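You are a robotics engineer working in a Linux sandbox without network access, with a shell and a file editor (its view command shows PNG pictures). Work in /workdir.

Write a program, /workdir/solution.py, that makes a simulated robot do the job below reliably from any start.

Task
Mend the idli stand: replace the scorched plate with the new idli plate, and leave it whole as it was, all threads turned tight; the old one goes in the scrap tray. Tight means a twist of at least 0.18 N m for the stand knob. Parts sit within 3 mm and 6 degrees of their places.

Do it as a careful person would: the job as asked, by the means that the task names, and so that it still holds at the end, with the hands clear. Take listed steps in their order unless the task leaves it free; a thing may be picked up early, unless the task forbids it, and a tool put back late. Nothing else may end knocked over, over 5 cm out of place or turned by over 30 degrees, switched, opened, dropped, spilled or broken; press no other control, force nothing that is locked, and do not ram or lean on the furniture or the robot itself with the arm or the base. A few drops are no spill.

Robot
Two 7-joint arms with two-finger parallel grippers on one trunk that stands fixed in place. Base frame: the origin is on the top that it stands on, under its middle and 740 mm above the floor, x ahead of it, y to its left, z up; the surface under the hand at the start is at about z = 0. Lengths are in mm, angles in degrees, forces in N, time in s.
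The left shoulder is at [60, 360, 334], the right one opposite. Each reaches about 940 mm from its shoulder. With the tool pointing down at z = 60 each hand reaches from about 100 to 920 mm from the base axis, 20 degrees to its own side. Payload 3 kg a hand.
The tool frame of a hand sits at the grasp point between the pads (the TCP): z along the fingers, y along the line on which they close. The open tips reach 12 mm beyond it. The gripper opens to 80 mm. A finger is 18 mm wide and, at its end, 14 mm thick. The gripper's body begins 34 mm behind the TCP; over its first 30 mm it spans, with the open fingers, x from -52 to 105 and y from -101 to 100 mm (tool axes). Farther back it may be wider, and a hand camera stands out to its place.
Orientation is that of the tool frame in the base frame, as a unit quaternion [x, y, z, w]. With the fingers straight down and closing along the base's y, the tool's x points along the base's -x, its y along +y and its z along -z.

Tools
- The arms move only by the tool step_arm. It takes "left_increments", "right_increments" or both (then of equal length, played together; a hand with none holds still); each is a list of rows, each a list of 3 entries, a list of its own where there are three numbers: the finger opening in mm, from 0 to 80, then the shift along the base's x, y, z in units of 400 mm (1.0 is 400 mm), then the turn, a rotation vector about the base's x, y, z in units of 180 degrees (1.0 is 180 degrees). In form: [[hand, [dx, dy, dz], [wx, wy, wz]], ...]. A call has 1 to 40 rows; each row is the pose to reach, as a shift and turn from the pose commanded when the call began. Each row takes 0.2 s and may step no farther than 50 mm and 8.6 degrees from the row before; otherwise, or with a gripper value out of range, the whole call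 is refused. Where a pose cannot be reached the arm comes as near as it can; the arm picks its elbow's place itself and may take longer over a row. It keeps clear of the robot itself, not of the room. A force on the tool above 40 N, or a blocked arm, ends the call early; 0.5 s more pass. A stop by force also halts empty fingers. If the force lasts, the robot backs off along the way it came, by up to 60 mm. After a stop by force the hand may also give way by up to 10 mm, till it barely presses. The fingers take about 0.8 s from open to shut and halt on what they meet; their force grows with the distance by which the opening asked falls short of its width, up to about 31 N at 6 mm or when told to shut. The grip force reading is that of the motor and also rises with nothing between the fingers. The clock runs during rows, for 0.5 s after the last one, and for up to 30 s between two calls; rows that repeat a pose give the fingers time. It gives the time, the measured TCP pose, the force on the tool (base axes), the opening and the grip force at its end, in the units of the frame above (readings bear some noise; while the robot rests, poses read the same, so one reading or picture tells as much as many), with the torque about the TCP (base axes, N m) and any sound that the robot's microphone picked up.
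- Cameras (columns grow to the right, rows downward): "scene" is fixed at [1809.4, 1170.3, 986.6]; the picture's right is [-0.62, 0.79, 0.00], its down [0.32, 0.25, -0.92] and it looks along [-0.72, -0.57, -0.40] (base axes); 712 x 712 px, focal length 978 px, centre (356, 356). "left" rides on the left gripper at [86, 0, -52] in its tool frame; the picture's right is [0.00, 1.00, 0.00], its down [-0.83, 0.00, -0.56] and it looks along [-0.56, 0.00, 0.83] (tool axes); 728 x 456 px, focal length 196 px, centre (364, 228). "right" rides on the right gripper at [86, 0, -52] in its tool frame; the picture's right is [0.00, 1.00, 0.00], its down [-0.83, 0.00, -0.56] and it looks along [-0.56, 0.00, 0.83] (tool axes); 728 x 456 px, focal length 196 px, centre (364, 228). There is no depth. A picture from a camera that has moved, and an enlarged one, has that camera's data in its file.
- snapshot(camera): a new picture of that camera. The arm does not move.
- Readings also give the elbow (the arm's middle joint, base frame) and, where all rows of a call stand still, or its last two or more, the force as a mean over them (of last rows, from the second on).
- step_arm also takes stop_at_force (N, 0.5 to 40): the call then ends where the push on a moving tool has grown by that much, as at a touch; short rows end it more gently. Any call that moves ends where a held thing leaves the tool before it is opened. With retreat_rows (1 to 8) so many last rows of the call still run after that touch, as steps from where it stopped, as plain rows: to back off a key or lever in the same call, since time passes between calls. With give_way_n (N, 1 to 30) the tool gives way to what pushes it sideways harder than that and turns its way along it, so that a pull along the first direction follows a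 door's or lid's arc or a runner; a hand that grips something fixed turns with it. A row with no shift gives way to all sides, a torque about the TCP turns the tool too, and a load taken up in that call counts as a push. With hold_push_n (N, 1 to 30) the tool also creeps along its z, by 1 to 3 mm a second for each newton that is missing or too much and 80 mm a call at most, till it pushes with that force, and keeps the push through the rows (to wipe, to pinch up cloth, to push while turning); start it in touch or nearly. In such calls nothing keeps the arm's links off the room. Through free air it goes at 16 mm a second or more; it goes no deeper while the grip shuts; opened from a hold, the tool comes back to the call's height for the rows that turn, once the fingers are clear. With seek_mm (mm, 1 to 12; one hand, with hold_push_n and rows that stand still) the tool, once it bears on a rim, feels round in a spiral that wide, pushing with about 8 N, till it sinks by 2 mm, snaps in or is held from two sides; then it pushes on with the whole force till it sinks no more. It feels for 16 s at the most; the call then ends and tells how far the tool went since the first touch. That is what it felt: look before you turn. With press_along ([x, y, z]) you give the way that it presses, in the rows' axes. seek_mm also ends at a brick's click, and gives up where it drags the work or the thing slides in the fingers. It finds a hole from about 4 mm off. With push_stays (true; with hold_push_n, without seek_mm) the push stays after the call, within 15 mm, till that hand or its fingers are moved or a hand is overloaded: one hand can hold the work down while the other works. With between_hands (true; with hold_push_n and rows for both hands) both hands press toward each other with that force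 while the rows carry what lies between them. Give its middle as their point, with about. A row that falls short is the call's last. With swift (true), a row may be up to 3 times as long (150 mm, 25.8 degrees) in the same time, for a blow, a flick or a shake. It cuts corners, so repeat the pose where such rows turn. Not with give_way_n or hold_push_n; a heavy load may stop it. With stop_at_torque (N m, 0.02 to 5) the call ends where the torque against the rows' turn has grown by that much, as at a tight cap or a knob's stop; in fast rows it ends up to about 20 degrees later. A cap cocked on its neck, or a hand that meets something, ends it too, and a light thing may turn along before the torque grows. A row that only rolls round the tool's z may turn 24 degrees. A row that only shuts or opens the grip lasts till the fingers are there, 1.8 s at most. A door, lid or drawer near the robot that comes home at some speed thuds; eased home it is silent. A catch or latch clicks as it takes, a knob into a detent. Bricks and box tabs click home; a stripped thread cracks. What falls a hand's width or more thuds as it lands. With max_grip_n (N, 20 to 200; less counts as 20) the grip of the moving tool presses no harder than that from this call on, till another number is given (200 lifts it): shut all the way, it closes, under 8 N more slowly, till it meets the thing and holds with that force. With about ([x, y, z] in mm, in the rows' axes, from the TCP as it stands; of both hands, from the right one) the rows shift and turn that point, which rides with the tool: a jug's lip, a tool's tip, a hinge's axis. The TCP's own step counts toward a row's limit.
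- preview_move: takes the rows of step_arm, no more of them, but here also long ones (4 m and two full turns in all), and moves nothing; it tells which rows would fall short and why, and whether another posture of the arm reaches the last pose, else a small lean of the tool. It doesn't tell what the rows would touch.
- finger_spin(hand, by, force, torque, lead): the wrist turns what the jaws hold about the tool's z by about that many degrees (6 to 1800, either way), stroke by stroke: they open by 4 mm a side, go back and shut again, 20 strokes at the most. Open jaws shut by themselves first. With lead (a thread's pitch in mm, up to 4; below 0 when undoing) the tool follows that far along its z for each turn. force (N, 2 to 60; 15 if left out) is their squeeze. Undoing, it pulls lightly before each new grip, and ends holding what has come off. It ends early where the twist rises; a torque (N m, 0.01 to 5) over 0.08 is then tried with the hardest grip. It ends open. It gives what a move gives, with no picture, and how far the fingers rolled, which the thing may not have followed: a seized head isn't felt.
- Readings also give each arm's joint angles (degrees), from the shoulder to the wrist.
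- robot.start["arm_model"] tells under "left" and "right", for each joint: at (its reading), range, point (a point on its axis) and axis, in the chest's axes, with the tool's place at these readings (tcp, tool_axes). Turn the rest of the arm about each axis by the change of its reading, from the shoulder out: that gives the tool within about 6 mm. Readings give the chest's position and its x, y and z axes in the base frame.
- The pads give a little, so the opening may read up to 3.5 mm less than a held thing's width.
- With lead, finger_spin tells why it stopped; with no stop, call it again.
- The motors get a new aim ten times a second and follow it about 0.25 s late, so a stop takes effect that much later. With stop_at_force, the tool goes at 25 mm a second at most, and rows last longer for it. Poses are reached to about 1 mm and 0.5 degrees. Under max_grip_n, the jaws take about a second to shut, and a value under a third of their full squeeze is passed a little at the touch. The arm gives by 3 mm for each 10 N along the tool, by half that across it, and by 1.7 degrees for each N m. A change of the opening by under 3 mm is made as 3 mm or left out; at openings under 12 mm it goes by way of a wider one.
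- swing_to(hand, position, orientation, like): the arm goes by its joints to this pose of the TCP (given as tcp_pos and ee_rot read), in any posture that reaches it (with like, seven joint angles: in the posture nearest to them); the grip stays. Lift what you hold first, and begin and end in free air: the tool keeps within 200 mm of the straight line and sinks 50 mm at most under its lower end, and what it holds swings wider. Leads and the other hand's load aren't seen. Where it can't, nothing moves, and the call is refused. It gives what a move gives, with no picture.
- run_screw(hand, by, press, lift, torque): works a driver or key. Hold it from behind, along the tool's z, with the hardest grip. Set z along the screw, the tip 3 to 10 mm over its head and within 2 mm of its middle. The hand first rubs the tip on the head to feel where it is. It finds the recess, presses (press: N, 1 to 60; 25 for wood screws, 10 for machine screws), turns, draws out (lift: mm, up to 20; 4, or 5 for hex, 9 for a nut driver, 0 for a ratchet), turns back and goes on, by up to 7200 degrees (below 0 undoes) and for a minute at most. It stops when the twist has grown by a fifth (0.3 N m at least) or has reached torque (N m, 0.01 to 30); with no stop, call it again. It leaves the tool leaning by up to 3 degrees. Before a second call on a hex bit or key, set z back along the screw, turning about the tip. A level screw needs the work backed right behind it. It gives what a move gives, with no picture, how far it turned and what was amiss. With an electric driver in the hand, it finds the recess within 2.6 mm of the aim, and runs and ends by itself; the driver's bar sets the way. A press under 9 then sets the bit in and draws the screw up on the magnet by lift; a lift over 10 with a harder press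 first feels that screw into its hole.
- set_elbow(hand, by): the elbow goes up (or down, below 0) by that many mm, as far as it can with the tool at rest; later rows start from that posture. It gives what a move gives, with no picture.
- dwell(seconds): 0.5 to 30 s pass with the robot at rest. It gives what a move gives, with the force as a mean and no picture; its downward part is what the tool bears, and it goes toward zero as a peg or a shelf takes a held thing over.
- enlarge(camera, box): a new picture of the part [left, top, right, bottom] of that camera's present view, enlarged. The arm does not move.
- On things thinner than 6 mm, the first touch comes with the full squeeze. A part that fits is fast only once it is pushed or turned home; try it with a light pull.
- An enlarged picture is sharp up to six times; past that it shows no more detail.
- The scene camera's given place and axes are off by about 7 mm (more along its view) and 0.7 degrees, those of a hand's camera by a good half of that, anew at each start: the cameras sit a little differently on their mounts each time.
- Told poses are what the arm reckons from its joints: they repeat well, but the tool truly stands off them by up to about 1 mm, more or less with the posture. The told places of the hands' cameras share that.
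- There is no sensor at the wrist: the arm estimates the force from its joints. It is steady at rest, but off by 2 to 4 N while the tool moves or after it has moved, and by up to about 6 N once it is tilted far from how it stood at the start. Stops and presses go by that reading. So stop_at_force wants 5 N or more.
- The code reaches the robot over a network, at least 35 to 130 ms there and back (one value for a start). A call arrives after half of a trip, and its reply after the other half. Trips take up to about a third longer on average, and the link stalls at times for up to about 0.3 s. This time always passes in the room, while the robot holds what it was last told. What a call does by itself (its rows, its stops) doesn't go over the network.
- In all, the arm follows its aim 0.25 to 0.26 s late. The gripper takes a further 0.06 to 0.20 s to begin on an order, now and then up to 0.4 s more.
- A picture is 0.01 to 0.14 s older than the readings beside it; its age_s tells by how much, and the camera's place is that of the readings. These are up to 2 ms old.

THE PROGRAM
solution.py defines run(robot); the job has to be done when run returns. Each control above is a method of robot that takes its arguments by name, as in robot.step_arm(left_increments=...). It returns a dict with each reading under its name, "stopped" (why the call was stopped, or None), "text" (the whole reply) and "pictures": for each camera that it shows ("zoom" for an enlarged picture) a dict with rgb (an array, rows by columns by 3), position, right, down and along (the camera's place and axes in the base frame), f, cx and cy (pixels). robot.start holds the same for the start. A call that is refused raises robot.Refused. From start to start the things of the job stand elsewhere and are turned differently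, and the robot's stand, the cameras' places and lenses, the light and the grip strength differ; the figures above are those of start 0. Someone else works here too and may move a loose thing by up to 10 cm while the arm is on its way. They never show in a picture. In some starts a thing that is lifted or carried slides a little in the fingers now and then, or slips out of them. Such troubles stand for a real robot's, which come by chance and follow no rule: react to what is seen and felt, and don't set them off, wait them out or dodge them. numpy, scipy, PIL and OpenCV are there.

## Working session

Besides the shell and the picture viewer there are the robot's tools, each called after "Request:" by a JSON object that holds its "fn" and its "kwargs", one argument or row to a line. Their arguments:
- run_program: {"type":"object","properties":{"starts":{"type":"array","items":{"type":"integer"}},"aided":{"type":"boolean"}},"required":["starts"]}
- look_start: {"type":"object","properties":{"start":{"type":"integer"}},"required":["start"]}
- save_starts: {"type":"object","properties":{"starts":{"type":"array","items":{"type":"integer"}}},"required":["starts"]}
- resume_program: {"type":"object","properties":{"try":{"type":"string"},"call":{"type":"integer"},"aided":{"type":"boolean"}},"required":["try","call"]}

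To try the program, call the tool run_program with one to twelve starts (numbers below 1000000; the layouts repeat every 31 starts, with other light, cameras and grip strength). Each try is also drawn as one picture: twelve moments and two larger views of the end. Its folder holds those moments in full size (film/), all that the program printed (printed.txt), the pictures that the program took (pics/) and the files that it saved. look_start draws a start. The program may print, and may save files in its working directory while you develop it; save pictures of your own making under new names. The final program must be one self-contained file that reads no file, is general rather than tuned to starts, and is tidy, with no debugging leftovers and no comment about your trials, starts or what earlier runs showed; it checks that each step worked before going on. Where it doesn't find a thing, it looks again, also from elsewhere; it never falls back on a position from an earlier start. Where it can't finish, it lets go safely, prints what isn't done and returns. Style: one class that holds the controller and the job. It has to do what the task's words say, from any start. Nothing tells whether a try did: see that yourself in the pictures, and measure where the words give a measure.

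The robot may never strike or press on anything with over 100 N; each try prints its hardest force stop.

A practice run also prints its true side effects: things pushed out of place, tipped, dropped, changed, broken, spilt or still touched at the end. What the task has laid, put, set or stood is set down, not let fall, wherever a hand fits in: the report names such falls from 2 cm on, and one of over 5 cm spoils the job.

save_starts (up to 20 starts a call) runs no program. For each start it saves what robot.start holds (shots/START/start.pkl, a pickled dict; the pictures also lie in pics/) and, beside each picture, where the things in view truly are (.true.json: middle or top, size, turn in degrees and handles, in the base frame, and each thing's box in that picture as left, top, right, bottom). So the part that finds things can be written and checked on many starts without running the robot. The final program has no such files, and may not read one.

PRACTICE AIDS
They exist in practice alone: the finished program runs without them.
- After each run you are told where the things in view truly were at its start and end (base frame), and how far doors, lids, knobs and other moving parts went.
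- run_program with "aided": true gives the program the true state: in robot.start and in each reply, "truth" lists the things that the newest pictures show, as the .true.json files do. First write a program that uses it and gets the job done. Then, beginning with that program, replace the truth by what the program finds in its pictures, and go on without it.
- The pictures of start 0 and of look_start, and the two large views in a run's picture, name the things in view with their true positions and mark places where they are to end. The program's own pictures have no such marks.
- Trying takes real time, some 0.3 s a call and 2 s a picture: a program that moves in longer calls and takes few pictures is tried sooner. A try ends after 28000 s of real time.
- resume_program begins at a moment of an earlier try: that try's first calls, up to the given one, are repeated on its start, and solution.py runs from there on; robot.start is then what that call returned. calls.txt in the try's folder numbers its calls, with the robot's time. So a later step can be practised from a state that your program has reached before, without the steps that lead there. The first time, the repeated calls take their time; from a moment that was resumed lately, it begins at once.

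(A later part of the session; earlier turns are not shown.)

Request:
{"fn": "run_program", "kwargs": {
  "starts": [0,2,5,6,8,9,10,11],
  "aided": true
}}

```text
start 0: the program ran to its end; ended at 934 s after 672 calls; force stops 0; side effects: none; picture: runs/023_start0/film.png
truly, at the start (base frame, mm): idli stand foot middle [372.0, -166.0, 82.0], turned 34.0 degrees; idli plate middle [221.0, -155.0, 21.0], turned 91.0 degrees; idli plate middle [372.0, -165.0, 69.0], turned 94.0 degrees; idli plate middle [371.0, -165.0, 99.0], turned 34.0 degrees; idli plate middle [371.0, -165.0, 129.0], turned 94.0 degrees; stand knob middle [372.0, -166.0, 163.0], turned 34.0 degrees; scorched plate middle [372.0, -166.0, 39.0], turned 34.0 degrees; scrap top [196.0, 125.0, 4.0], turned 11.0 degrees
truly, at the end (base frame, mm): idli stand foot middle [370.0, -177.0, 82.0], turned 26.0 degrees; idli plate middle [370.0, -178.0, 39.0], turned 146.0 degrees; idli plate middle [371.0, -178.0, 69.0], turned 86.0 degrees; idli plate middle [371.0, -177.0, 99.0], turned 27.0 degrees; idli plate middle [371.0, -177.0, 129.0], turned 86.0 degrees; stand knob middle [370.0, -177.0, 163.0], turned 78.0 degrees; scorched plate middle [197.0, 124.0, 25.0], turned 37.0 degrees; scrap top [196.0, 125.0, 4.0], turned 11.0 degrees
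done, twist 0.32

start 2: the program ran to its end; ended at 477 s after 333 calls; force stops 0; side effects: none; picture: runs/023_start2/film.png
truly, at the start (base frame, mm): idli stand foot middle [322.0, -223.0, 82.0], turned 70.0 degrees; idli plate middle [260.0, -318.0, 24.0], turned 115.0 degrees; idli plate middle [321.0, -223.0, 69.0], turned 130.0 degrees; idli plate middle [322.0, -223.0, 99.0], turned 70.0 degrees; idli plate middle [322.0, -222.0, 129.0], turned 130.0 degrees; stand knob middle [322.0, -223.0, 163.0], turned 70.0 degrees; scorched plate middle [321.0, -223.0, 39.0], turned 69.0 degrees; scrap top [188.0, 70.0, 4.0], turned 88.0 degrees
truly, at the end (base frame, mm): idli stand foot middle [324.0, -226.0, 82.0], turned 73.0 degrees; idli plate middle [258.0, -320.0, 22.0], turned 113.0 degrees; idli plate middle [360.0, -620.0, 21.0], turned 67.0 degrees; idli plate middle [326.0, 289.0, 21.0], turned 180.0 degrees; idli plate middle [186.0, -550.0, 21.0], turned 120.0 degrees; stand knob middle [395.0, 44.0, 13.0], turned -136.0 degrees; scorched plate middle [324.0, -227.0, 40.0], turned 67.0 degrees; scrap top [188.0, 70.0, 4.0], turned 88.0 degrees
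shift: the table has no room left
shift: the table has no room left
shift: the table has no room left
shift: the table has no room left
shift: the table has no room left
shift: the table has no room left
shift: the table has no room left
NOT DONE

start 5: the program ran to its end; ended at 1023 s after 732 calls; force stops 0; side effects: none; picture: runs/023_start5/film.png
truly, at the start (base frame, mm): idli stand foot middle [236.0, 135.0, 82.0], turned -109.0 degrees; idli plate middle [337.0, 285.0, 21.0], turned -91.0 degrees; idli plate middle [237.0, 135.0, 69.0], turned -49.0 degrees; idli plate middle [237.0, 135.0, 99.0], turned -109.0 degrees; idli plate middle [237.0, 135.0, 129.0], turned -49.0 degrees; stand knob middle [236.0, 135.0, 163.0], turned -109.0 degrees; scorched plate middle [236.0, 135.0, 39.0], turned -109.0 degrees; idli stand leaflet middle [649.0, 159.0, 133.0], turned -97.0 degrees; scrap tray middle [273.0, -131.0, 14.0], turned -82.0 degrees
truly, at the end (base frame, mm): idli stand foot middle [253.0, 149.0, 82.0], turned -124.0 degrees; idli plate middle [253.0, 149.0, 39.0], turned -123.0 degrees; idli plate middle [253.0, 149.0, 69.0], turned -66.0 degrees; idli plate middle [253.0, 149.0, 99.0], turned -123.0 degrees; idli plate middle [253.0, 149.0, 129.0], turned -63.0 degrees; stand knob middle [253.0, 149.0, 163.0], turned -81.0 degrees; scorched plate middle [273.0, -132.0, 25.0], turned -107.0 degrees
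restack: the left hand stopped in row 7 (left hand): the held thing left the tool; the commanded pose is now the measured one
done, twist 0.39

start 6: the program ran to its end; ended at 250 s after 179 calls; force stops 0; side effects: none; picture: runs/023_start6/film.png
truly, at the start (base frame, mm): idli stand foot middle [157.0, 178.0, 82.0], turned -132.0 degrees; idli plate middle [265.0, 414.0, 21.0], turned -88.0 degrees; idli plate middle [157.0, 178.0, 69.0], turned -72.0 degrees; idli plate middle [157.0, 178.0, 99.0], turned -131.0 degrees; idli plate middle [157.0, 178.0, 129.0], turned -71.0 degrees; stand knob middle [157.0, 178.0, 163.0], turned -132.0 degrees; scorched plate middle [157.0, 178.0, 39.0], turned -132.0 degrees; scrap top [288.0, -79.0, 4.0], turned -101.0 degrees; idli stand leaflet middle [605.0, 23.0, 133.0], turned -80.0 degrees
truly, at the end (base frame, mm): idli stand foot middle [167.0, 175.0, 82.0], turned -124.0 degrees; idli plate middle [265.0, 414.0, 21.0], turned -88.0 degrees; idli plate middle [167.0, 175.0, 69.0], turned -63.0 degrees; idli plate middle [168.0, 175.0, 99.0], turned -123.0 degrees; idli plate middle [168.0, 175.0, 129.0], turned -63.0 degrees; stand knob middle [167.0, 176.0, 169.0], turned -42.0 degrees; scorched plate middle [167.0, 175.0, 39.0], turned -123.0 degrees; scrap top [288.0, -79.0, 4.0], turned -101.0 degrees; scrap tray middle [288.0, -79.0, 14.0], turned -101.0 degrees
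loosen: the right hand fell short of its goal
recover: the right hand fell short of its goal
recover: the right hand fell short of its goal
recover: the right hand fell short of its goal
recover: the right hand fell short of its goal
recover: the right hand fell short of its goal
recover: the right hand fell short of its goal
FAILED

start 8: the program ran to its end; ended at 932 s after 698 calls; force stops 0; side effects: none; picture: runs/023_start8/film.png
truly, at the start (base frame, mm): idli stand foot middle [359.0, 176.0, 82.0], turned 21.0 degrees; idli plate middle [242.0, 323.0, 21.0], turned -115.0 degrees; idli plate middle [360.0, 177.0, 69.0], turned 86.0 degrees; idli plate middle [360.0, 177.0, 99.0], turned 27.0 degrees; idli plate middle [359.0, 177.0, 129.0], turned 87.0 degrees; stand knob middle [359.0, 176.0, 163.0], turned 14.0 degrees; scorched plate middle [359.0, 177.0, 39.0], turned 33.0 degrees; scrap top [298.0, -146.0, 4.0], turned -106.0 degrees; idli stand leaflet middle [653.0, 180.0, 133.0], turned -87.0 degrees; scrap tray middle [298.0, -146.0, 14.0], turned -106.0 degrees
truly, at the end (base frame, mm): idli stand foot middle [396.0, 220.0, 82.0], turned -15.0 degrees; idli plate middle [396.0, 219.0, 39.0], turned -128.0 degrees; idli plate middle [397.0, 220.0, 69.0], turned 51.0 degrees; idli plate middle [396.0, 220.0, 99.0], turned -9.0 degrees; idli plate middle [396.0, 220.0, 129.0], turned 171.0 degrees; stand knob middle [396.0, 220.0, 163.0], turned -4.0 degrees; scorched plate middle [299.0, -145.0, 25.0], turned 51.0 degrees; scrap top [298.0, -146.0, 4.0], turned -106.0 degrees
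unstack: the right hand fell short of its goal
done, twist 0.47

start 9: the program ran to its end; ended at 1034 s after 720 calls; force stops 0; side effects: none; picture: runs/023_start9/film.png
truly, at the start (base frame, mm): idli stand foot middle [163.0, 147.0, 82.0], turned -131.0 degrees; idli plate middle [358.0, 357.0, 21.0], turned -100.0 degrees; idli plate middle [163.0, 146.0, 69.0], turned -71.0 degrees; idli plate middle [164.0, 147.0, 99.0], turned -131.0 degrees; idli plate middle [164.0, 146.0, 129.0], turned -71.0 degrees; stand knob middle [163.0, 147.0, 163.0], turned -131.0 degrees; scorched plate middle [163.0, 147.0, 39.0], turned -131.0 degrees; idli stand leaflet middle [603.0, 44.0, 133.0], turned -93.0 degrees; scrap tray middle [260.0, -141.0, 14.0], turned -69.0 degrees
truly, at the end (base frame, mm): idli stand foot middle [183.0, 169.0, 82.0], turned -150.0 degrees; idli plate middle [184.0, 169.0, 39.0], turned -151.0 degrees; idli plate middle [184.0, 169.0, 69.0], turned -91.0 degrees; idli plate middle [184.0, 170.0, 99.0], turned -151.0 degrees; idli plate middle [184.0, 169.0, 129.0], turned -91.0 degrees; stand knob middle [183.0, 169.0, 163.0], turned -115.0 degrees; scorched plate middle [262.0, -141.0, 25.0], turned -126.0 degrees; scrap top [260.0, -141.0, 4.0], turned -69.0 degrees; scrap tray middle [260.0, -141.0, 14.0], turned -69.0 degrees
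restack: the new plate is not where it was
FAILED

start 10: the program ran to its end; ended at 994 s after 763 calls; force stops 0; side effects: none; picture: runs/023_start10/film.png
truly, at the start (base frame, mm): idli stand foot middle [270.0, 24.0, 82.0], turned -108.0 degrees; idli plate middle [414.0, 283.0, 21.0], turned -101.0 degrees; idli plate middle [270.0, 24.0, 69.0], turned -48.0 degrees; idli plate middle [271.0, 25.0, 99.0], turned -108.0 degrees; idli plate middle [271.0, 24.0, 129.0], turned -48.0 degrees; stand knob middle [270.0, 24.0, 163.0], turned -108.0 degrees; scorched plate middle [270.0, 24.0, 39.0], turned -108.0 degrees; scrap top [259.0, -218.0, 4.0], turned -103.0 degrees; idli stand leaflet middle [655.0, -40.0, 133.0], turned -84.0 degrees
truly, at the end (base frame, mm): idli stand foot middle [280.0, 60.0, 82.0], turned -117.0 degrees; idli plate middle [280.0, 61.0, 39.0], turned -117.0 degrees; idli plate middle [280.0, 61.0, 69.0], turned -57.0 degrees; idli plate middle [280.0, 61.0, 99.0], turned -117.0 degrees; idli plate middle [280.0, 61.0, 129.0], turned -57.0 degrees; stand knob middle [280.0, 60.0, 163.0], turned -74.0 degrees; scorched plate middle [260.0, -218.0, 25.0], turned -93.0 degrees; scrap top [259.0, -218.0, 4.0], turned -103.0 degrees
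done, twist 0.33

start 11: the program ran to its end; ended at 942 s after 661 calls; force stops 0; side effects: none; picture: runs/023_start11/film.png
truly, at the start (base frame, mm): idli stand foot middle [323.0, 164.0, 82.0], turned -91.0 degrees; idli plate middle [389.0, 333.0, 21.0], turned -79.0 degrees; idli plate middle [323.0, 164.0, 69.0], turned -31.0 degrees; idli plate middle [324.0, 164.0, 99.0], turned -91.0 degrees; idli plate middle [324.0, 164.0, 129.0], turned -31.0 degrees; stand knob middle [323.0, 164.0, 163.0], turned -91.0 degrees; scorched plate middle [323.0, 164.0, 39.0], turned -91.0 degrees; scrap top [187.0, -61.0, 4.0], turned -93.0 degrees; idli stand leaflet middle [636.0, 253.0, 133.0], turned -96.0 degrees
truly, at the end (base frame, mm): idli stand foot middle [330.0, 173.0, 82.0], turned -105.0 degrees; idli plate middle [329.0, 173.0, 39.0], turned -105.0 degrees; idli plate middle [329.0, 173.0, 69.0], turned -45.0 degrees; idli plate middle [329.0, 173.0, 99.0], turned -105.0 degrees; idli plate middle [329.0, 173.0, 129.0], turned -44.0 degrees; stand knob middle [330.0, 173.0, 163.0], turned -61.0 degrees; scorched plate middle [186.0, -62.0, 25.0], turned -75.0 degrees; scrap top [187.0, -61.0, 4.0], turned -93.0 degrees
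restack: the new plate is not where it was
done, twist 0.52
```

```bash
cd /workdir; grep -v 'see_stand' runs/023_start10/log.txt | grep 'twist\|^.\{12\}>\|knob_height\|thread' | cut -c1-110 | sed 's/\. twist //' | awk 'NR<22 || NR>30'; grep see_stand runs/023_start10/log.txt | sed -n 2,8p | cut -c1-100
```

```text
   0    0.0 > survey
  52   74.7 > loosen
  71   95.1 l -> (0.09,-0.13) <272.1 25.0 167.1 y150.2 t0.3> 29.5 26.6
  73   96.2 l -> (0.15,-0.21) <272.3 25.1 167.1 y165.3 t0.4> 29.5 27.4
  75   98.7 l -> (0.26,-0.10) <271.2 25.0 167.4 y-74.7 t0.5> 29.5 27.1
  81  107.2 l -> (0.88,-0.15) <272.1 24.9 167.5 y-74.7 t0.2> 29.9 26.9
  87  115.8 l -> (0.70,0.04) <273.8 25.2 168.6 y-74.7 t0.1> 29.9 27.5
  93  124.1 l -> (1.30,-0.04) <274.8 25.1 168.6 y-75.1 t0.0> 29.5 26.9
  99  132.3 l -> (0.50,-0.11) <276.1 25.0 168.9 y-74.6 t0.1> 28.8 26.9
 105  140.5 l -> (1.52,-0.18) <277.4 25.5 170.0 y-74.8 t0.3> 28.8 27.0
 111  149.1 l -> (1.19,-0.22) <278.5 25.5 169.5 y-75.0 t0.2> 29.5 27.5
 117  157.5 l -> (0.74,-0.21) <279.9 25.8 171.0 y-74.9 t0.1> 29.9 26.7
 123  166.2 l -> (0.07,-0.13) <281.1 26.1 170.6 y-74.9 t0.1> 29.9 26.6
 129  174.9 l -> (0.22,-0.08) <282.5 26.4 171.1 y-74.5 t0.4> 29.5 27.0
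 135  183.0 l -> (2.32,-0.08) <284.4 26.5 171.4 y-74.9 t0.2> 28.8 27.0
 141  191.2 l -> (0.04,-0.12) <285.7 27.2 172.2 y-75.0 t0.1> 28.8 27.1
 147  199.3 l -> (1.39,-0.05) <286.9 27.0 172.6 y-75.0 t0.2> 29.5 26.9
 153  207.8 l -> (1.11,-0.14) <288.2 27.8 172.5 y-74.7 t0.5> 29.9 26.9
 159  216.0 l -> (0.00,-0.13) <290.1 28.4 173.8 y-74.6 t0.4> 29.9 27.2
 163  220.5 > take_knob_off
 193  265.5 > unstack
 439  631.5 > restack
 469  673.8 . thread r <291.4 32.3 146.8 y14.4 t41.4> 44 -> None <291.3 32.6 182.0 y14.6 t41.4> 20.9 26.8
 476  680.9 > put_knob_on
 504  713.7 . see_knob_height r -> 181.50
 629  831.0 . thread r <289.0 33.2 164.9 y30.0 t0.0> 14 -> None <287.8 30.7 172.4 y29.5 t0.3> 29.5 26.9
 630  831.0 . see_knob_height r -> 156.00
 634  834.6 > tighten
 654  856.5 r -> (0.05,0.08) <290.1 32.4 173.1 y-30.3 t0.4> 29.5 26.9
 660  864.6 r -> (0.07,0.04) <289.1 33.8 171.6 y-30.1 t0.8> 28.8 27.1
 666  873.3 r -> (1.62,0.16) <288.1 35.4 171.4 y-30.4 t0.6> 28.4 26.6
 672  882.1 r -> (0.09,-0.05) <287.4 37.3 170.6 y-30.3 t0.2> 29.2 26.7
 678  890.2 r -> (0.22,0.05) <287.2 38.5 171.0 y-30.4 t0.5> 29.9 27.0
 684  898.4 r -> (0.32,0.06) <287.0 40.5 170.2 y-30.3 t0.2> 29.9 26.9
 690  906.4 r -> (0.13,0.02) <286.8 42.9 169.7 y-30.7 t0.5> 29.9 26.7
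 696  914.9 r -> (1.85,0.11) <286.7 45.4 169.8 y-30.7 t0.3> 29.2 27.1
 702  923.6 r -> (0.68,0.02) <286.1 46.8 169.4 y-30.3 t0.4> 28.4 27.1
 708  932.9 r -> (2.07,-0.02) <284.6 49.0 168.7 y-30.5 t0.3> 29.2 26.8
 714  941.1 r -> (0.69,0.03) <283.8 50.4 168.5 y-30.5 t0.3> 29.9 26.9
 720  950.4 r -> (1.61,-0.05) <283.2 51.8 167.9 y-30.4 t0.2> 29.9 27.0
 726  959.1 r -> (1.84,0.07) <283.2 54.5 166.7 y-30.5 t0.3> 29.9 27.0
 732  967.5 r -> (1.37,0.02) <283.0 56.8 167.5 y-30.3 t0.3> 29.5 27.1
 738  974.1 r -> (0.08,-0.12) <281.5 58.9 167.0 y104.4 t0.2> 28.4 27.0
 740  975.2 r -> (0.09,0.03) <281.7 59.0 166.9 y89.5 t0.3> 28.4 26.8
 742  976.4 r -> (0.02,0.06) <282.1 59.1 166.8 y74.4 t0.4> 28.4 27.4
 744  977.5 r -> (0.01,0.06) <282.4 58.9 167.0 y59.6 t0.4> 28.4 26.9
 746  978.6 r -> (0.11,0.11) <282.6 58.9 167.0 y44.7 t0.5> 28.4 27.0
 748  980.0 r -> (1.17,0.15) <282.7 59.4 166.5 y29.8 t0.5> 28.8 26.8
 750  981.1 r -> (0.34,0.25) <282.6 59.4 166.5 y14.9 t0.5> 28.8 27.2
 752  982.2 r -> (7.78,0.24) <281.7 60.3 166.4 y-0.0 t0.5> 28.8 27.2
 753  982.2 . see_knob_height r -> 148.75
 755  983.2 r -> (0.10,0.42) <281.7 60.2 166.4 y-1.8 t0.5> 28.8 27.0
 757  984.1 r -> (0.08,0.49) <281.7 60.2 166.4 y-3.8 t0.6> 28.8 26.8
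  57   81.5 . see_stand l -> 4 <271.2 24.9 107.8 y101.9 t0.4> False q0.72
  71   95.1 . see_stand l -> 4 <272.2 26.1 108.3 y102.0 t0.1> False q0.67
  73   96.2 . see_stand l -> 4 <272.3 26.1 108.1 y101.9 t0.1> False q0.67
  75   98.7 . see_stand l -> 4 <272.5 24.8 108.0 y102.1 t0.1> False q0.69
  81  107.2 . see_stand l -> 4 <273.2 25.1 108.1 y103.0 t0.2> False q0.69
  87  115.8 . see_stand l -> 4 <274.9 25.4 108.1 y103.7 t0.2> False q0.68
  93  124.1 . see_stand l -> 4 <275.9 25.4 108.0 y105.0 t0.1> False q0.68
```

```bash
cd /workdir && for s in 5 6 8 9 11; do echo == $s; grep -B3 -A2 ' ! ' runs/023_start$s/log.txt | cut -c1-230 | head -14; done; tail -3 runs/023_start9/log.txt | cut -c1-200; grep REFUSED runs/023_start9/log.txt | tail -3
```

```text
== 5
 466  701.3 . see_held l -> <-24.3 -0.2 29.3 y-128.7 t41.7> q0.67 <291.1 465.8 182.3 y105.7 t0.0>
 467  701.3 . STOP step_arm left [319.2, 402.3, 220.4] F [0.4, 0.6, -0.1] M [-0.02, 0.08, 0.27] w 0.0 stopped in row 7 (left hand): the held thing left the tool; the commanded pose is now the measured one {}
 467  701.3 . EXTRA {'heard': 'thud'}
 467  703.2 . ! restack RuntimeError('the left hand stopped in row 7 (left hand): the held thing left the tool; the commanded pose is now the measured one') at ['restack', 'move'] <319.2 402.3 220.4 y-15.7 t41.7> 0.0
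 467  703.2 > recover
 474  712.1 . see_stand l -> 3 <239.2 128.4 78.7 y43.4 t0.1> False q0.88
== 6
 164  236.9 . see_stand r -> 4 <168.5 174.8 108.1 y86.8 t0.3> False q0.66
 164  236.9 . twist r -> (0.03,0.09) <165.9 176.4 173.3 y165.4 t0.4> 29.7 35.6
 166  238.9 . EXTRA {'right hand out of reach, approached as far as the arm can': 'row 2 (row 2: the arm would meet the other arm; short by 22.0 mm and 0.0 degrees)'}
 166  240.1 . ! loosen RuntimeError('the right hand fell short of its goal') at ['loosen', 'release', 'lift', 'move'] <168.2 175.2 179.8 y165.5 t0.4> 79.9
 166  240.1 > recover
 168  240.8 . EXTRA {'right hand out of reach, approached as far as the arm can': 'row 1 (row 1: the arm would meet the other arm; short by 10.0 mm and 0.0 degrees)'}
 168  241.6 . ! recover RuntimeError('the right hand fell short of its goal') at ['recover', 'let_go', 'release', 'lift', 'move'] <168.2 175.3 179.8 y165.5 t0.4> 79.9
 168  241.6 > recover
 170  242.3 . EXTRA {'right hand out of reach, approached as far as the arm can': 'row 1 (row 1: the arm would meet the other arm; short by 10.0 mm and 0.0 degrees)'}
 170  243.1 . ! recover RuntimeError('the right hand fell short of its goal') at ['recover', 'let_go', 'release', 'lift', 'move'] <168.1 175.3 179.8 y165.5 t0.4> 79.9
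 170  243.1 > recover
 172  243.9 . EXTRA {'right hand out of reach, approached as far as the arm can': 'row 1 (row 1: the arm would meet the other arm; short by 10.0 mm and 0.0 degrees)'}
 172  244.7 . ! recover RuntimeError('the right hand fell short of its goal') at ['recover', 'let_go', 'release', 'lift', 'move'] <168.2 175.3 179.8 y165.5 t0.4> 79.9
 172  244.7 > recover
== 8
 209  296.3 . grip_top r -> None <378.4 197.3 146.0 y59.8 t42.1> 20.0 35.9
 212  302.7 . see_held r -> <-23.8 0.4 29.8 y36.0 t42.0> q0.68 <376.4 193.4 181.7 y15.3 t0.3>
 213  302.7 . EXTRA {'right hand out of reach, approached as far as the arm can': 'row 9 (row 9: the arm would meet the other arm; short by 7.0 mm and 0.0 degrees)'}
 213  305.2 . ! unstack RuntimeError('the right hand fell short of its goal') at ['unstack', 'lay_plate', 'move'] <226.8 153.5 220.8 y59.9 t42.1> 20.0
 213  305.2 > recover
 217  311.2 . STOP step_arm right [150.4, 115.1, 38.1] F [-0.2, 1.5, 0.9] M [-0.2, -0.25, 0.2] w 20.0 stopped in row 10 (right hand): the force on the tool changed by as much as was asked; the commanded pose now  {}
== 9
 331  526.0 . set_out l -> (<359.9 358.1 42.5 y-60.0 t42.0>,<174.9 155.3 63.0 y-86.6 t42.0>) [ 39 -22  32 156  -3  82 -20]
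 332  526.0 . see_stand l -> 0 <176.6 155.4 0.0 y-0.0 t0.0> False q0.49
 334  529.2 . see_lying l new plate 110 -> <359.6 358.1 1.9 y49.7 t1.0> q0.54
 337  532.3 . ! restack RuntimeError('the new plate is not where it was') at ['restack', 'fetch_from_table', 'see_lying'] <360.9 355.1 102.5 y-59.8 t42.2> 79.8
 337  532.3 > recover
 344  542.6 . see_stand l -> 0 <176.8 155.2 0.0 y-0.0 t0.0> False q0.51
== 11
 319  492.1 . set_out l -> (<388.2 332.0 42.0 y60.0 t42.0>,<336.0 174.7 63.0 y57.6 t42.0>) [ -1 -19  17 159  50  67  40]
 320  492.1 . see_stand l -> 0 <335.4 173.0 0.0 y-0.0 t0.0> False q0.60
 322  494.2 . see_lying l new plate 110 -> <388.4 331.9 0.3 y71.1 t0.4> q0.94
 325  497.1 . ! restack RuntimeError('the new plate is not where it was') at ['restack', 'fetch_from_table', 'see_lying'] <389.5 333.9 100.4 y60.0 t41.9> 80.0
 325  497.1 > recover
 332  506.9 . see_stand l -> 0 <336.5 174.2 0.0 y-0.0 t0.0> False q0.58
RuntimeError: the right hand fell short of its goal

 720 1034.0 time_s: 1034.0 | left_tcp_pos: [279.9, 739.8, 500.3] | left_ee_rot: [-0.5, 0.866, 0.001, 0.002] | left_wrist_force: [-0.4, -0.1, 0.0] | left_moment: [0.0, -0.11, 0.09] | left_gripper_width
```

```bash
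cd /workdir; ls; wc -l src.py; sed -n 1,420p src.py
```

```text
dev
pics
runs
shots
solution.py
src.py
start0
tab.py
tab.txt
tab2.py
1221 src.py
"""Mend the idli stand: swap its scorched plate for the new one and screw the knob tight again.

Lengths are in mm and angles in degrees; poses are 4 x 4 matrices in the base frame.
A step that goes wrong raises RuntimeError, upon which the robot looks round and tries it again.
"""
import itertools

import cv2
import numpy as np
from scipy.optimize import least_squares
from scipy.spatial.transform import Rotation

SIDE = {'left': 1, 'right': -1}
DOWN = np.diag([-1.0, 1.0, -1.0])

# The parts; heights count from the underside of each.
PLATE_RADIUS, FACE_TOP, RIM_TOP, HUB_BOTTOM, HUB_TOP, HUB_WIDTH = 80, 13.8, 22, 12, 42, 21.5
LEVELS, FIRST_SEAT, SPACING, STAGGER, ROD_TOP = 4, 18, 30, 60, 164
KNOB_RADIUS, NECK_RADIUS, KNOB_HEIGHT, KNOB_WIDTH, KNOB_SEAT = 14, 9.7, 26, 28.6, 150
THREAD_LENGTH, THREAD_ANGLE = 6, 6 * 360
TRAY_SIZE, TRAY_FLOOR, TRAY_TOP = 210, 4, 28

# The way of working.
LEAN = 42           # a hand on a hub leans so far that the rod passes in front of it
LOWEST_ON_ROD = 66.7  # any lower, and the rod's tip meets the camera's bracket
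UPRIGHT_CAMERA = 34  # at this lean the hand's camera looks straight down
PAD_MIDDLE, GRIP_DEPTH, KNOB_GRIP = 3, 6, 17
ROLLS = 75, 45, 22.5  # how far the wrist rolls either way on the knob: the most that it has room for
HOVER, HIGH = 220, 380
TALLEST = 280       # height granted to whatever else stands on the table
PUSH = 15           # N on the knob, so that the table holds the stand against the twist
TIGHT = 0.3         # N m, with a margin over the 0.18 asked for
ATTEMPTS = 6
CELL, MAP_HALF = 5, 900
KNOB, NEW, SCORCHED = 'knob', 'new plate', 'scorched plate'

# Balls (x, y, z, radius) that fill the hand and wrist, in the tool frame.
HAND_BALLS = np.array([(0, y, -62, 32) for y in (-72, -36, 0, 36, 72)]
                      + [(93, 0, -69, 22), (55, 0, -84, 12), (-40, 0, -66, 22),
                         (0, 0, -115, 46), (0, 0, -160, 48), (0, 0, -215, 50)], float)


def turn(axis, degrees):
    return Rotation.from_rotvec(np.multiply.outer(degrees, np.eye(3)['xyz'.index(axis)]), degrees=True).as_matrix()


def rotvec(rotation):
    return Rotation.from_matrix(rotation).as_rotvec(degrees=True)


def pose(position=(0, 0, 0), rotation=np.eye(3)):
    """A pose, or a stack of them."""
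    T = np.zeros(np.broadcast_shapes(np.shape(position)[:-1], np.shape(rotation)[:-2]) + (4, 4))
    T[..., :3, :3], T[..., :3, 3], T[..., 3, 3] = rotation, position, 1
    return T


def tool_pose(position, yaw, lean):
    """The fingers point down and lean by `lean`; the hand then lies toward `yaw` from them."""
    return pose(position, turn('z', yaw) @ turn('y', lean) @ DOWN)


def nudge(v):
    return pose(v[:3], Rotation.from_rotvec(v[3:], degrees=True).as_matrix())


def at_height(T, z):
    T = T.copy()
    T[..., 2, 3] = z
    return T


def apply(T, points):
    return np.asarray(points, float) @ T[:3, :3].T + T[:3, 3]


def apart(A, B):
    return np.linalg.norm(A[..., :2, 3] - B[..., :2, 3], axis=-1)


def yaw_of(T):
    return np.degrees(np.arctan2(-T[..., 0, 1], T[..., 1, 1]))


def tilt_of(T):
    return np.degrees(np.arccos(np.clip(T[2, 2], -1, 1)))


def wrap(angle, period=360):
    return (angle + period / 2) % period - period / 2


def polar(radius, angle):
    return np.stack([radius * np.cos(np.radians(angle)), radius * np.sin(np.radians(angle))], -1)


def outline(circles):
    """Points and outward normals on level circles given as (x, y, z, radius, count)."""
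    points, normals = [], []
    for x, y, z, radius, count in circles:
        normals.append(np.c_[polar(1, (np.arange(count) + 0.5) * 360 / count), np.zeros(count)])
        points.append([x, y, z] + radius * normals[-1])
    return np.vstack(points), np.vstack(normals)


CUPS = [(*polar(46, a), FACE_TOP, 28.5, 30) for a in (0, 120, 240)]
HOLES = [(*polar(r, a + b), FACE_TOP, 3.28, 10)
         for a in (60, 180, 300) for r, b in ((45, 0), (62, -9.75), (62, 9.75))]
RIM = [(0, 0, RIM_TOP, PLATE_RADIUS, 48), (0, 0, RIM_TOP, PLATE_RADIUS - 1.5, 24)]
HUB = [(0, 0, HUB_TOP, 11, 16), (0, 0, HUB_TOP, 4.65, 8)]
FACE, FLAT, PLATE = outline(CUPS + HOLES), outline(CUPS + HOLES + RIM), outline(CUPS + HOLES + RIM + HUB)
FOOT = outline([(0, 0, 2, 62, 90), (0, 0, 30, 11, 16)])


class IdliStandMender:
    def __init__(self, robot):
        self.robot = robot
        self.readings = dict(robot.start)
        self.opening = dict.fromkeys(SIDE, 80)
        self.arms = {hand: {key: np.array(value, float) for key, value in robot.start['arm_model'][hand].items()}
                     for hand in SIDE}
        self.chest = pose(robot.start['chest position'], np.transpose(robot.start['chest axes']))
        self.camera_error = {hand: np.eye(4) for hand in SIDE}
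        self.calibrated = set()
        self.blank_view = {}
        for hand in SIDE:
            view = self.as_view(hand, robot.start['pictures'][hand])
            self.blank_view[hand] = dict(view, camera=np.linalg.inv(self.tcp(hand)) @ view['camera'])
        self.table_colour = {}
        self.free = self.tall_distance = None
        self.stand = self.top = self.tray = None   # the stand's foot, its top plate, the scrap tray
        self.stack = ['plate %d' % (level + 1) for level in range(LEVELS)]
        self.wanted = list(self.stack)
        self.yaws = []                             # the lowest plate's yaw, as each plate of the stack implied it
        self.count = None                          # plates on the stand when it was last seen
        self.top_scorched = False
        self.screwed = THREAD_ANGLE                # how far the knob is turned onto its thread; None while it is off
        self.twist_reached = None
        self.missing = None                        # the thing that is in the hand, or lost
        self.blocked = []
        self.lying = {}                            # name: pose, of the loose things on the table
        self.hand = None                           # the hand at work
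        self.refuge = None                         # tool pose in which what is held can be set down

    # ------------------------------------------------------------------ moving

    def call(self, control, **arguments):
        reply = getattr(self.robot, control)(**arguments)
        self.readings.update(reply)
        return reply

    def tcp(self, hand):
        return pose(self.readings[hand + '_tcp_pos'], Rotation.from_quat(self.readings[hand + '_ee_rot']).as_matrix())

    def rows(self, hand, poses):
        here = self.tcp(hand)
        return {hand + '_increments': [[self.opening[hand], ((T[:3, 3] - here[:3, 3]) / 400).tolist(),
                                        (rotvec(T[:3, :3] @ here[:3, :3].T) / 180).tolist()] for T in poses]}

    def between(self, hand, A, B, share, arc=True):
        """The pose part way from A to B, on an arc round the shoulder or on a straight line."""
        position = A[..., :3, 3] + share * (B[..., :3, 3] - A[..., :3, 3])
        if arc:
            shoulder = self.shoulder(hand) @ [1, 1j]
            a, b = A[..., :2, 3] @ [1, 1j] - shoulder, B[..., :2, 3] @ [1, 1j] - shoulder
            spot = shoulder + a * (b / a) ** share
            position[..., 0], position[..., 1] = spot.real, spot.imag
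        whole = rotvec(B[..., :3, :3] @ np.swapaxes(A[..., :3, :3], -1, -2))
        return pose(position, Rotation.from_rotvec(share * whole, degrees=True).as_matrix() @ A[..., :3, :3])

    def move(self, goal, step=45, arc=False, touch=None):
        """Ease the working hand to a pose; with `touch` (N), return whether it met something."""
        hand, start = self.hand, self.tcp(self.hand)
        samples = np.array([self.between(hand, start, goal, s, arc)[:3, 3] for s in np.linspace(0, 1, 21)])
        length = 20 * np.linalg.norm(np.diff(samples, axis=0), axis=1).max()
        angle = np.linalg.norm(rotvec(goal[:3, :3] @ start[:3, :3].T))
        count = int(max(length / step, angle / 8.2) * np.pi / 2) + 1
        poses = [self.between(hand, start, goal, np.sin(np.pi / 2 * (i + 1) / count) ** 2, arc) for i in range(count)]
        options = {'stop_at_force': touch} if touch else {}
        for first in range(0, count, 40):
            stopped = self.call('step_arm', **self.rows(hand, poses[first:first + 40]), **options)['stopped']
            if stopped and touch and 'force on the tool' in stopped:
                return True
            if stopped:
                raise RuntimeError('the %s hand %s' % (hand, stopped))
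        if np.linalg.norm(self.tcp(hand)[:3, 3] - goal[:3, 3]) > 15:
            raise RuntimeError('the %s hand fell short of its goal' % hand)
        return False

    def settle(self, goal):
        """Take out what error is left after a move in free air."""
        for _ in range(3):
            self.call('dwell', seconds=0.5)
            miss = np.linalg.inv(goal) @ self.tcp(self.hand)
            if np.linalg.norm(miss[:3, 3]) < 0.4 and np.linalg.norm(rotvec(miss[:3, :3])) < 0.3:
                return
            self.move(goal)

    def lift(self, z, **options):
        return self.move(at_height(self.tcp(self.hand), z), **options)

    def set_fingers(self, opening):
        self.opening[self.hand] = opening
        self.call('step_arm', **self.rows(self.hand, [self.tcp(self.hand)]))

    def roll(self, angle, step, **options):
        """Turn the tool about its own axis, clockwise as seen from behind."""
        start, count = self.tcp(self.hand), int(abs(angle) / step) + 1
        poses = [start @ pose(rotation=turn('z', angle * (i + 1) / count)) for i in range(count)]
        stopped = self.call('step_arm', **self.rows(self.hand, poses), **options)['stopped']
        if stopped:
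            raise RuntimeError('the %s hand %s' % (self.hand, stopped))

    def holds(self, width):
        return abs(self.readings[self.hand + '_gripper_width'] - width) < 2.5

    def swing(self, hand, goal, joints=None):
        """Take an empty hand up and over to a pose high above the table; return whether it got there."""
        self.hand = hand
        if self.tcp(hand)[2, 3] < HIGH - 10:
            self.lift(HIGH)
        if joints is None:
            options, margin = self.postures(hand, goal[None])
            joints = options[0, margin[0].argmax()]
        try:
            reply = self.call('swing_to', hand=hand, position=goal[:3, 3].tolist(), like=joints.tolist(),
                              orientation=Rotation.from_matrix(goal[:3, :3]).as_quat().tolist())
        except self.robot.Refused:
            return False
        return not reply['stopped']

    def park(self, hand):
        goal = tool_pose((280, 740 * SIDE[hand], 500), 60 * SIDE[hand], 0)
        if apart(self.tcp(hand), goal) > 20 and not self.swing(hand, goal):
            raise RuntimeError('the %s arm cannot get out of the way' % hand)

    def take_turn(self, hand):
        self.park(next(other for other in SIDE if other != hand))
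        self.hand = hand

    # ------------------------------------------------------------------ planning

    def shoulder(self, hand):
        return apply(self.chest, self.arms[hand]['point'][0])[:2]

    def forward(self, hand, joints):
        """Tool poses, and the joints' points and axes, for rows of joint angles."""
        arm, T = self.arms[hand], np.tile(self.chest, (len(joints), 1, 1))
        points, axes = [], []
        for angle, point, axis in zip((joints - arm['at']).T, arm['point'], arm['axis']):
            points.append(T[:, :3, :3] @ point + T[:, :3, 3])
            axes.append(T[:, :3, :3] @ axis)
            rotation = Rotation.from_rotvec(np.outer(angle, axis), degrees=True).as_matrix()
            T = T @ pose(point - rotation @ point, rotation)
        return T @ pose(arm['tcp'], arm['tool_axes'].T), np.stack(points, 1), np.stack(axes, 1)

    def track(self, hand, joints, goals, rounds=3, load=0):
        """Lead the joints to the goals as the arm would; return them with the margin that is left."""
        low, high = self.arms[hand]['range'].T
        for left in range(rounds, -1, -1):
            T, points, axes = self.forward(hand, joints)
            miss = np.c_[(goals[:, :3, 3] - T[:, :3, 3]) / 300,
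                         np.radians(rotvec(goals[:, :3, :3] @ T[:, :3, :3].transpose(0, 2, 1)))]
            if left:
                J = np.dstack([np.cross(axes, T[:, None, :3, 3] - points) / 300, axes])
                change = np.degrees(J @ np.linalg.solve(J.transpose(0, 2, 1) @ J + 0.003 * np.eye(6), miss[..., None]))
                change = change[..., 0] / np.maximum(1, abs(change).max(1) / 30)
                joints = np.clip(joints + change, low, high)
        margin = np.minimum(self.clearance(hand, T, points, axes, load), 3 * np.minimum(joints - low, high - joints).min(1))
        return joints, np.where(np.linalg.norm(miss, axis=1) < 0.01, np.minimum(margin, 45), -99)

    def clearance(self, hand, T, points, axes, load):
        """Least distance of the arm, and of a load of that radius, from the robot and from what stands about."""
        def beside(start, end, radius):
            line = np.subtract(end, start)
            share = np.clip((balls - start) @ line / (line @ line), 0, 1)
            return np.linalg.norm(balls - start - share[..., None] * line, axis=-1) - radius

        def over(distance, top):
            return np.hypot(np.maximum(distance, 0), np.maximum(balls[..., 2] - top, 0))

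        elbow, wrist = points[:, 3], points[:, 4]
        forearm = wrist - axes[:, 4] * np.sum((wrist - elbow) * axes[:, 4], 1, keepdims=True)
        arm = [(points[:, 1] + points[:, 2]) / 2, points[:, 2], elbow + 45 * axes[:, 3], elbow - 45 * axes[:, 3],
               0.7 * forearm + 0.3 * wrist, 0.35 * forearm + 0.65 * wrist, wrist + 55 * axes[:, 5], wrist - 55 * axes[:, 5]]
        carried = np.c_[polar(max(load - 20, 0), np.arange(0, 360, 45)), np.full(8, -20)][:8 if load else 0]
        balls = np.concatenate([np.stack(arm, 1), HAND_BALLS[:, :3] @ T[:, :3, :3].transpose(0, 2, 1) + T[:, None, :3, 3],
                                carried + T[:, None, :3, 3]], 1)
        radii = np.r_[np.full(len(arm), 58), HAND_BALLS[:, 3], np.full(len(carried), 20)]
        x, y = self.shoulder(hand)
        own_base = beside((x, y, 0), (x, y, 340), 85)
        own_base[:, :5] = np.inf
        gaps = [own_base, beside((0, 0, 110), (-200, 0, 1000), 22), beside((-80, 0, 75), (30, 0, 75), 58),
                beside((x, -y, 0), (x, -y, 670), 85), beside((x, -y, 670), (x + 180, -1.85 * y, 710), 85)]
        if self.tall_distance is not None:
            column, row = np.moveaxis(np.clip((balls[..., :2] + MAP_HALF) // CELL, 0, 2 * MAP_HALF // CELL).astype(int), -1, 0)
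            gaps.append(over(self.tall_distance[row, column], TALLEST))
            away = np.linalg.norm(balls[..., :2] - self.stand[:2, 3], axis=-1)
            stand = np.minimum(over(away - PLATE_RADIUS, self.seat(len(self.stack) - 1) + RIM_TOP), over(away - 15, ROD_TOP))
            gaps.append(np.where(((apart(T, self.stand) > 30) & (load == 0))[:, None], stand, np.inf))
        return (np.min(gaps, 0) - radii).min(1)

    def postures(self, hand, goals, swivels=(0, -30, 30, -60, 60)):
        """For each goal, postures with the elbow swung aside by about those angles, and their margins."""
        side, swivel = SIDE[hand], np.tile(swivels, len(goals))
        goals = np.repeat(goals, len(swivels), 0)
        wrist = (goals[:, :2, 3] - 210 * goals[:, :2, 2] - self.shoulder(hand)) @ [1, 1j]
        bearing = np.angle(wrist, deg=True)
        seeds = np.tile([0.0, 10, 0, 115, 0, 60, 0], (len(goals), 1))
        seeds[:, 0], seeds[:, 2] = -side * (bearing + swivel), 0.8 * side * swivel
        seeds[:, 6] = wrap(side * (yaw_of(goals) - bearing) + 45) - 45
        joints, margin = self.track(hand, seeds, goals, 25)
        return joints.reshape(-1, len(swivels), 7), (margin - abs(joints[:, 2]) / 10).reshape(-1, len(swivels))

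    def legs(self, hand, grip, drop, roll):
        """The way from over the drop to the grip and back, as (tool pose, whether it is carried along there)."""
        def rolled(T):
            return [T @ pose(rotation=turn('z', a)) for a in (roll / 2, roll, 0, -roll / 2, -roll, 0)]

        over_grip, over_drop = at_height(grip, HOVER), at_height(drop, HOVER)
        way = [(T, False) for T in (rolled(grip) if roll and apart(grip, self.stand).max() < 30 else [])]
        way += [(self.between(hand, grip, over_grip, s), False) for s in (0.5, 1)]
        way += [(self.between(hand, over_grip, over_drop, s), True) for s in np.arange(1, 11) / 10]
        way += [(self.between(hand, over_drop, drop, s), False) for s in (0.5, 1)]
        way += [(T, False) for T in (rolled(drop) if roll and apart(drop, self.stand).max() < 30 else [])]
        return way + [(over_drop, False), (at_height(drop, HIGH), False)]

    def routes(self, source, goals, turns, lean, load, roll):
        """Ways to bring a thing from a point to one of the goals, best first, as (hand, joints, grip, drop)."""
        found = []
        for hand in SIDE:
            grips = tool_pose(source, np.arange(-180, 180, 15), lean)
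            joints, margin = self.postures(hand, grips)
            which, posture = np.nonzero((margin > 0) & (margin >= np.sort(margin, 1)[:, -2:-1]))
            pick, goal, twist = (a.ravel() for a in np.meshgrid(np.arange(len(which)), np.arange(len(goals)), turns))
            if not len(pick):
                continue
            joints, grip = joints[which, posture][pick], grips[which][pick]
            drop = tool_pose(goals[goal], yaw_of(grip) + twist, lean)
            joints, margin = self.track(hand, joints, grip, 0)
            for T, carried in self.legs(hand, grip, drop, roll):
                alive = margin > 0
                if alive.any():
                    joints[alive], left = self.track(hand, joints[alive], T[alive], load=load * carried)
                    margin[alive] = np.minimum(margin[alive], left)
            merit = (margin - apart(grip, drop) / 30 - abs(twist) / 30 - abs(joints[:, 2]) / 15 - abs(joints[:, 4]) / 30
                     + 4 * (hand == self.hand))
            found += [(merit[i], hand, joints[i], grip[i], drop[i]) for i in np.nonzero(margin > 0)[0]]
        return [route[1:] for route in sorted(found, key=lambda route: -route[0])]

    def set_out(self, source, goals, turns, lean, load, roll=0):
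        """Choose a route that the arm confirms and hover over its far end; return (grip, drop), or None."""
        tried = []
        for hand, joints, grip, drop in self.routes(source, np.array(goals, float), turns, lean, load, roll):
            if any(hand == other and abs(joints - posture).max() < 20 for other, posture in tried):
                continue
            tried.append((hand, joints))
            self.take_turn(hand)
            if self.swing(hand, at_height(drop, HIGH), joints):
                way = [T for T, _ in self.legs(hand, grip, drop, roll)]
                if 'every row is in reach' in self.robot.preview_move(**self.rows(hand, way[::-1] + [grip]))['text']:
                    self.lift(HOVER)
                    self.call('dwell', seconds=0.5)
                    return grip, drop
            if len(tried) > 12:
                break
        return None

    # ------------------------------------------------------------------ seeing

    def as_view(self, hand, picture):
        told = pose(picture['position'], Rotation.from_matrix(
            np.transpose([picture['right'], picture['down'], picture['along']])).as_matrix())
        return {'hand': hand, 'image': np.log(np.float32(picture['rgb']) + 20), 'f': picture['f'], 'told': told,
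                'centre': np.array([picture['cx'], picture['cy']]) - 0.5, 'camera': told @ self.camera_error[hand]}

    def look(self, point=None, radius=None):
        """The working hand's view: all of it, or enlarged round a point; None if that is out of sight."""
        hand = self.hand
        if point is None:
            return self.as_view(hand, self.robot.snapshot(camera=hand)['pictures'][hand])
        view = self.blank_view[hand]
        view = dict(view, camera=self.tcp(hand) @ view['camera'] @ self.camera_error[hand])
        size = np.array(view['image'].shape[1::-1])
        ring = self.project(view, outline([(*point, radius, 16)])[0])
        middle = (ring.min(0) + ring.max(0)) / 2
        if (middle < 0).any() or (middle > size).any():
            return None
        half = size / 2 * np.clip((np.ptp(ring, axis=0) / size).max(), 1 / 6, 1)
        middle = np.clip(middle, half, size - half)
        box = np.r_[middle - half, middle + half].round().astype(int).tolist()
        return self.as_view(hand, self.robot.enlarge(camera=hand, box=box)['pictures']['zoom'])

    @staticmethod
    def project(view, points):
        local = apply(np.linalg.inv(view['camera']), points)
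        return view['centre'] + view['f'] * local[..., :2] / np.maximum(local[..., 2:], 1e-3)

    @staticmethod
    def sample(image, pixels, how=cv2.INTER_LINEAR):
        return cv2.remap(image, np.float32(np.clip(pixels, -99, 9999)), None, how, borderValue=(np.nan,) * 4)

    def flatten(self, view, frame, half, step):
        """The picture as it lies on the xy plane of a frame, and the coordinates of its rows and columns."""
        ticks = np.arange(-round(half / step), round(half / step) + 1) * step
        x, y = np.meshgrid(ticks, ticks)
        blur = 0.4 * step * view['f'] / np.linalg.norm(view['camera'][:3, 3] - frame[:3, 3])
        pixels = self.project(view, apply(frame, np.dstack([x, y, 0 * x])))
        return self.sample(cv2.GaussianBlur(view['image'], (0, 0), blur), pixels), ticks

    @staticmethod
    def edges(image):
        """Gradients with their angle doubled, so that either contrast counts alike; and their noise level."""
        gradient = cv2.Sobel(image, -1, 1, 0) + 1j * cv2.Sobel(image, -1, 0, 1)
        field = (gradient ** 2).sum(2)
        return np.nan_to_num(field), np.nanmedian(np.r_[abs(field).ravel(), 0]) + 1e-4

    def match(self, view, guess, reach, model, count=1, step=1.5):
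        """The places near the guess, in its plane, where the model's outline lies best on edges."""
        points, normals = model
```

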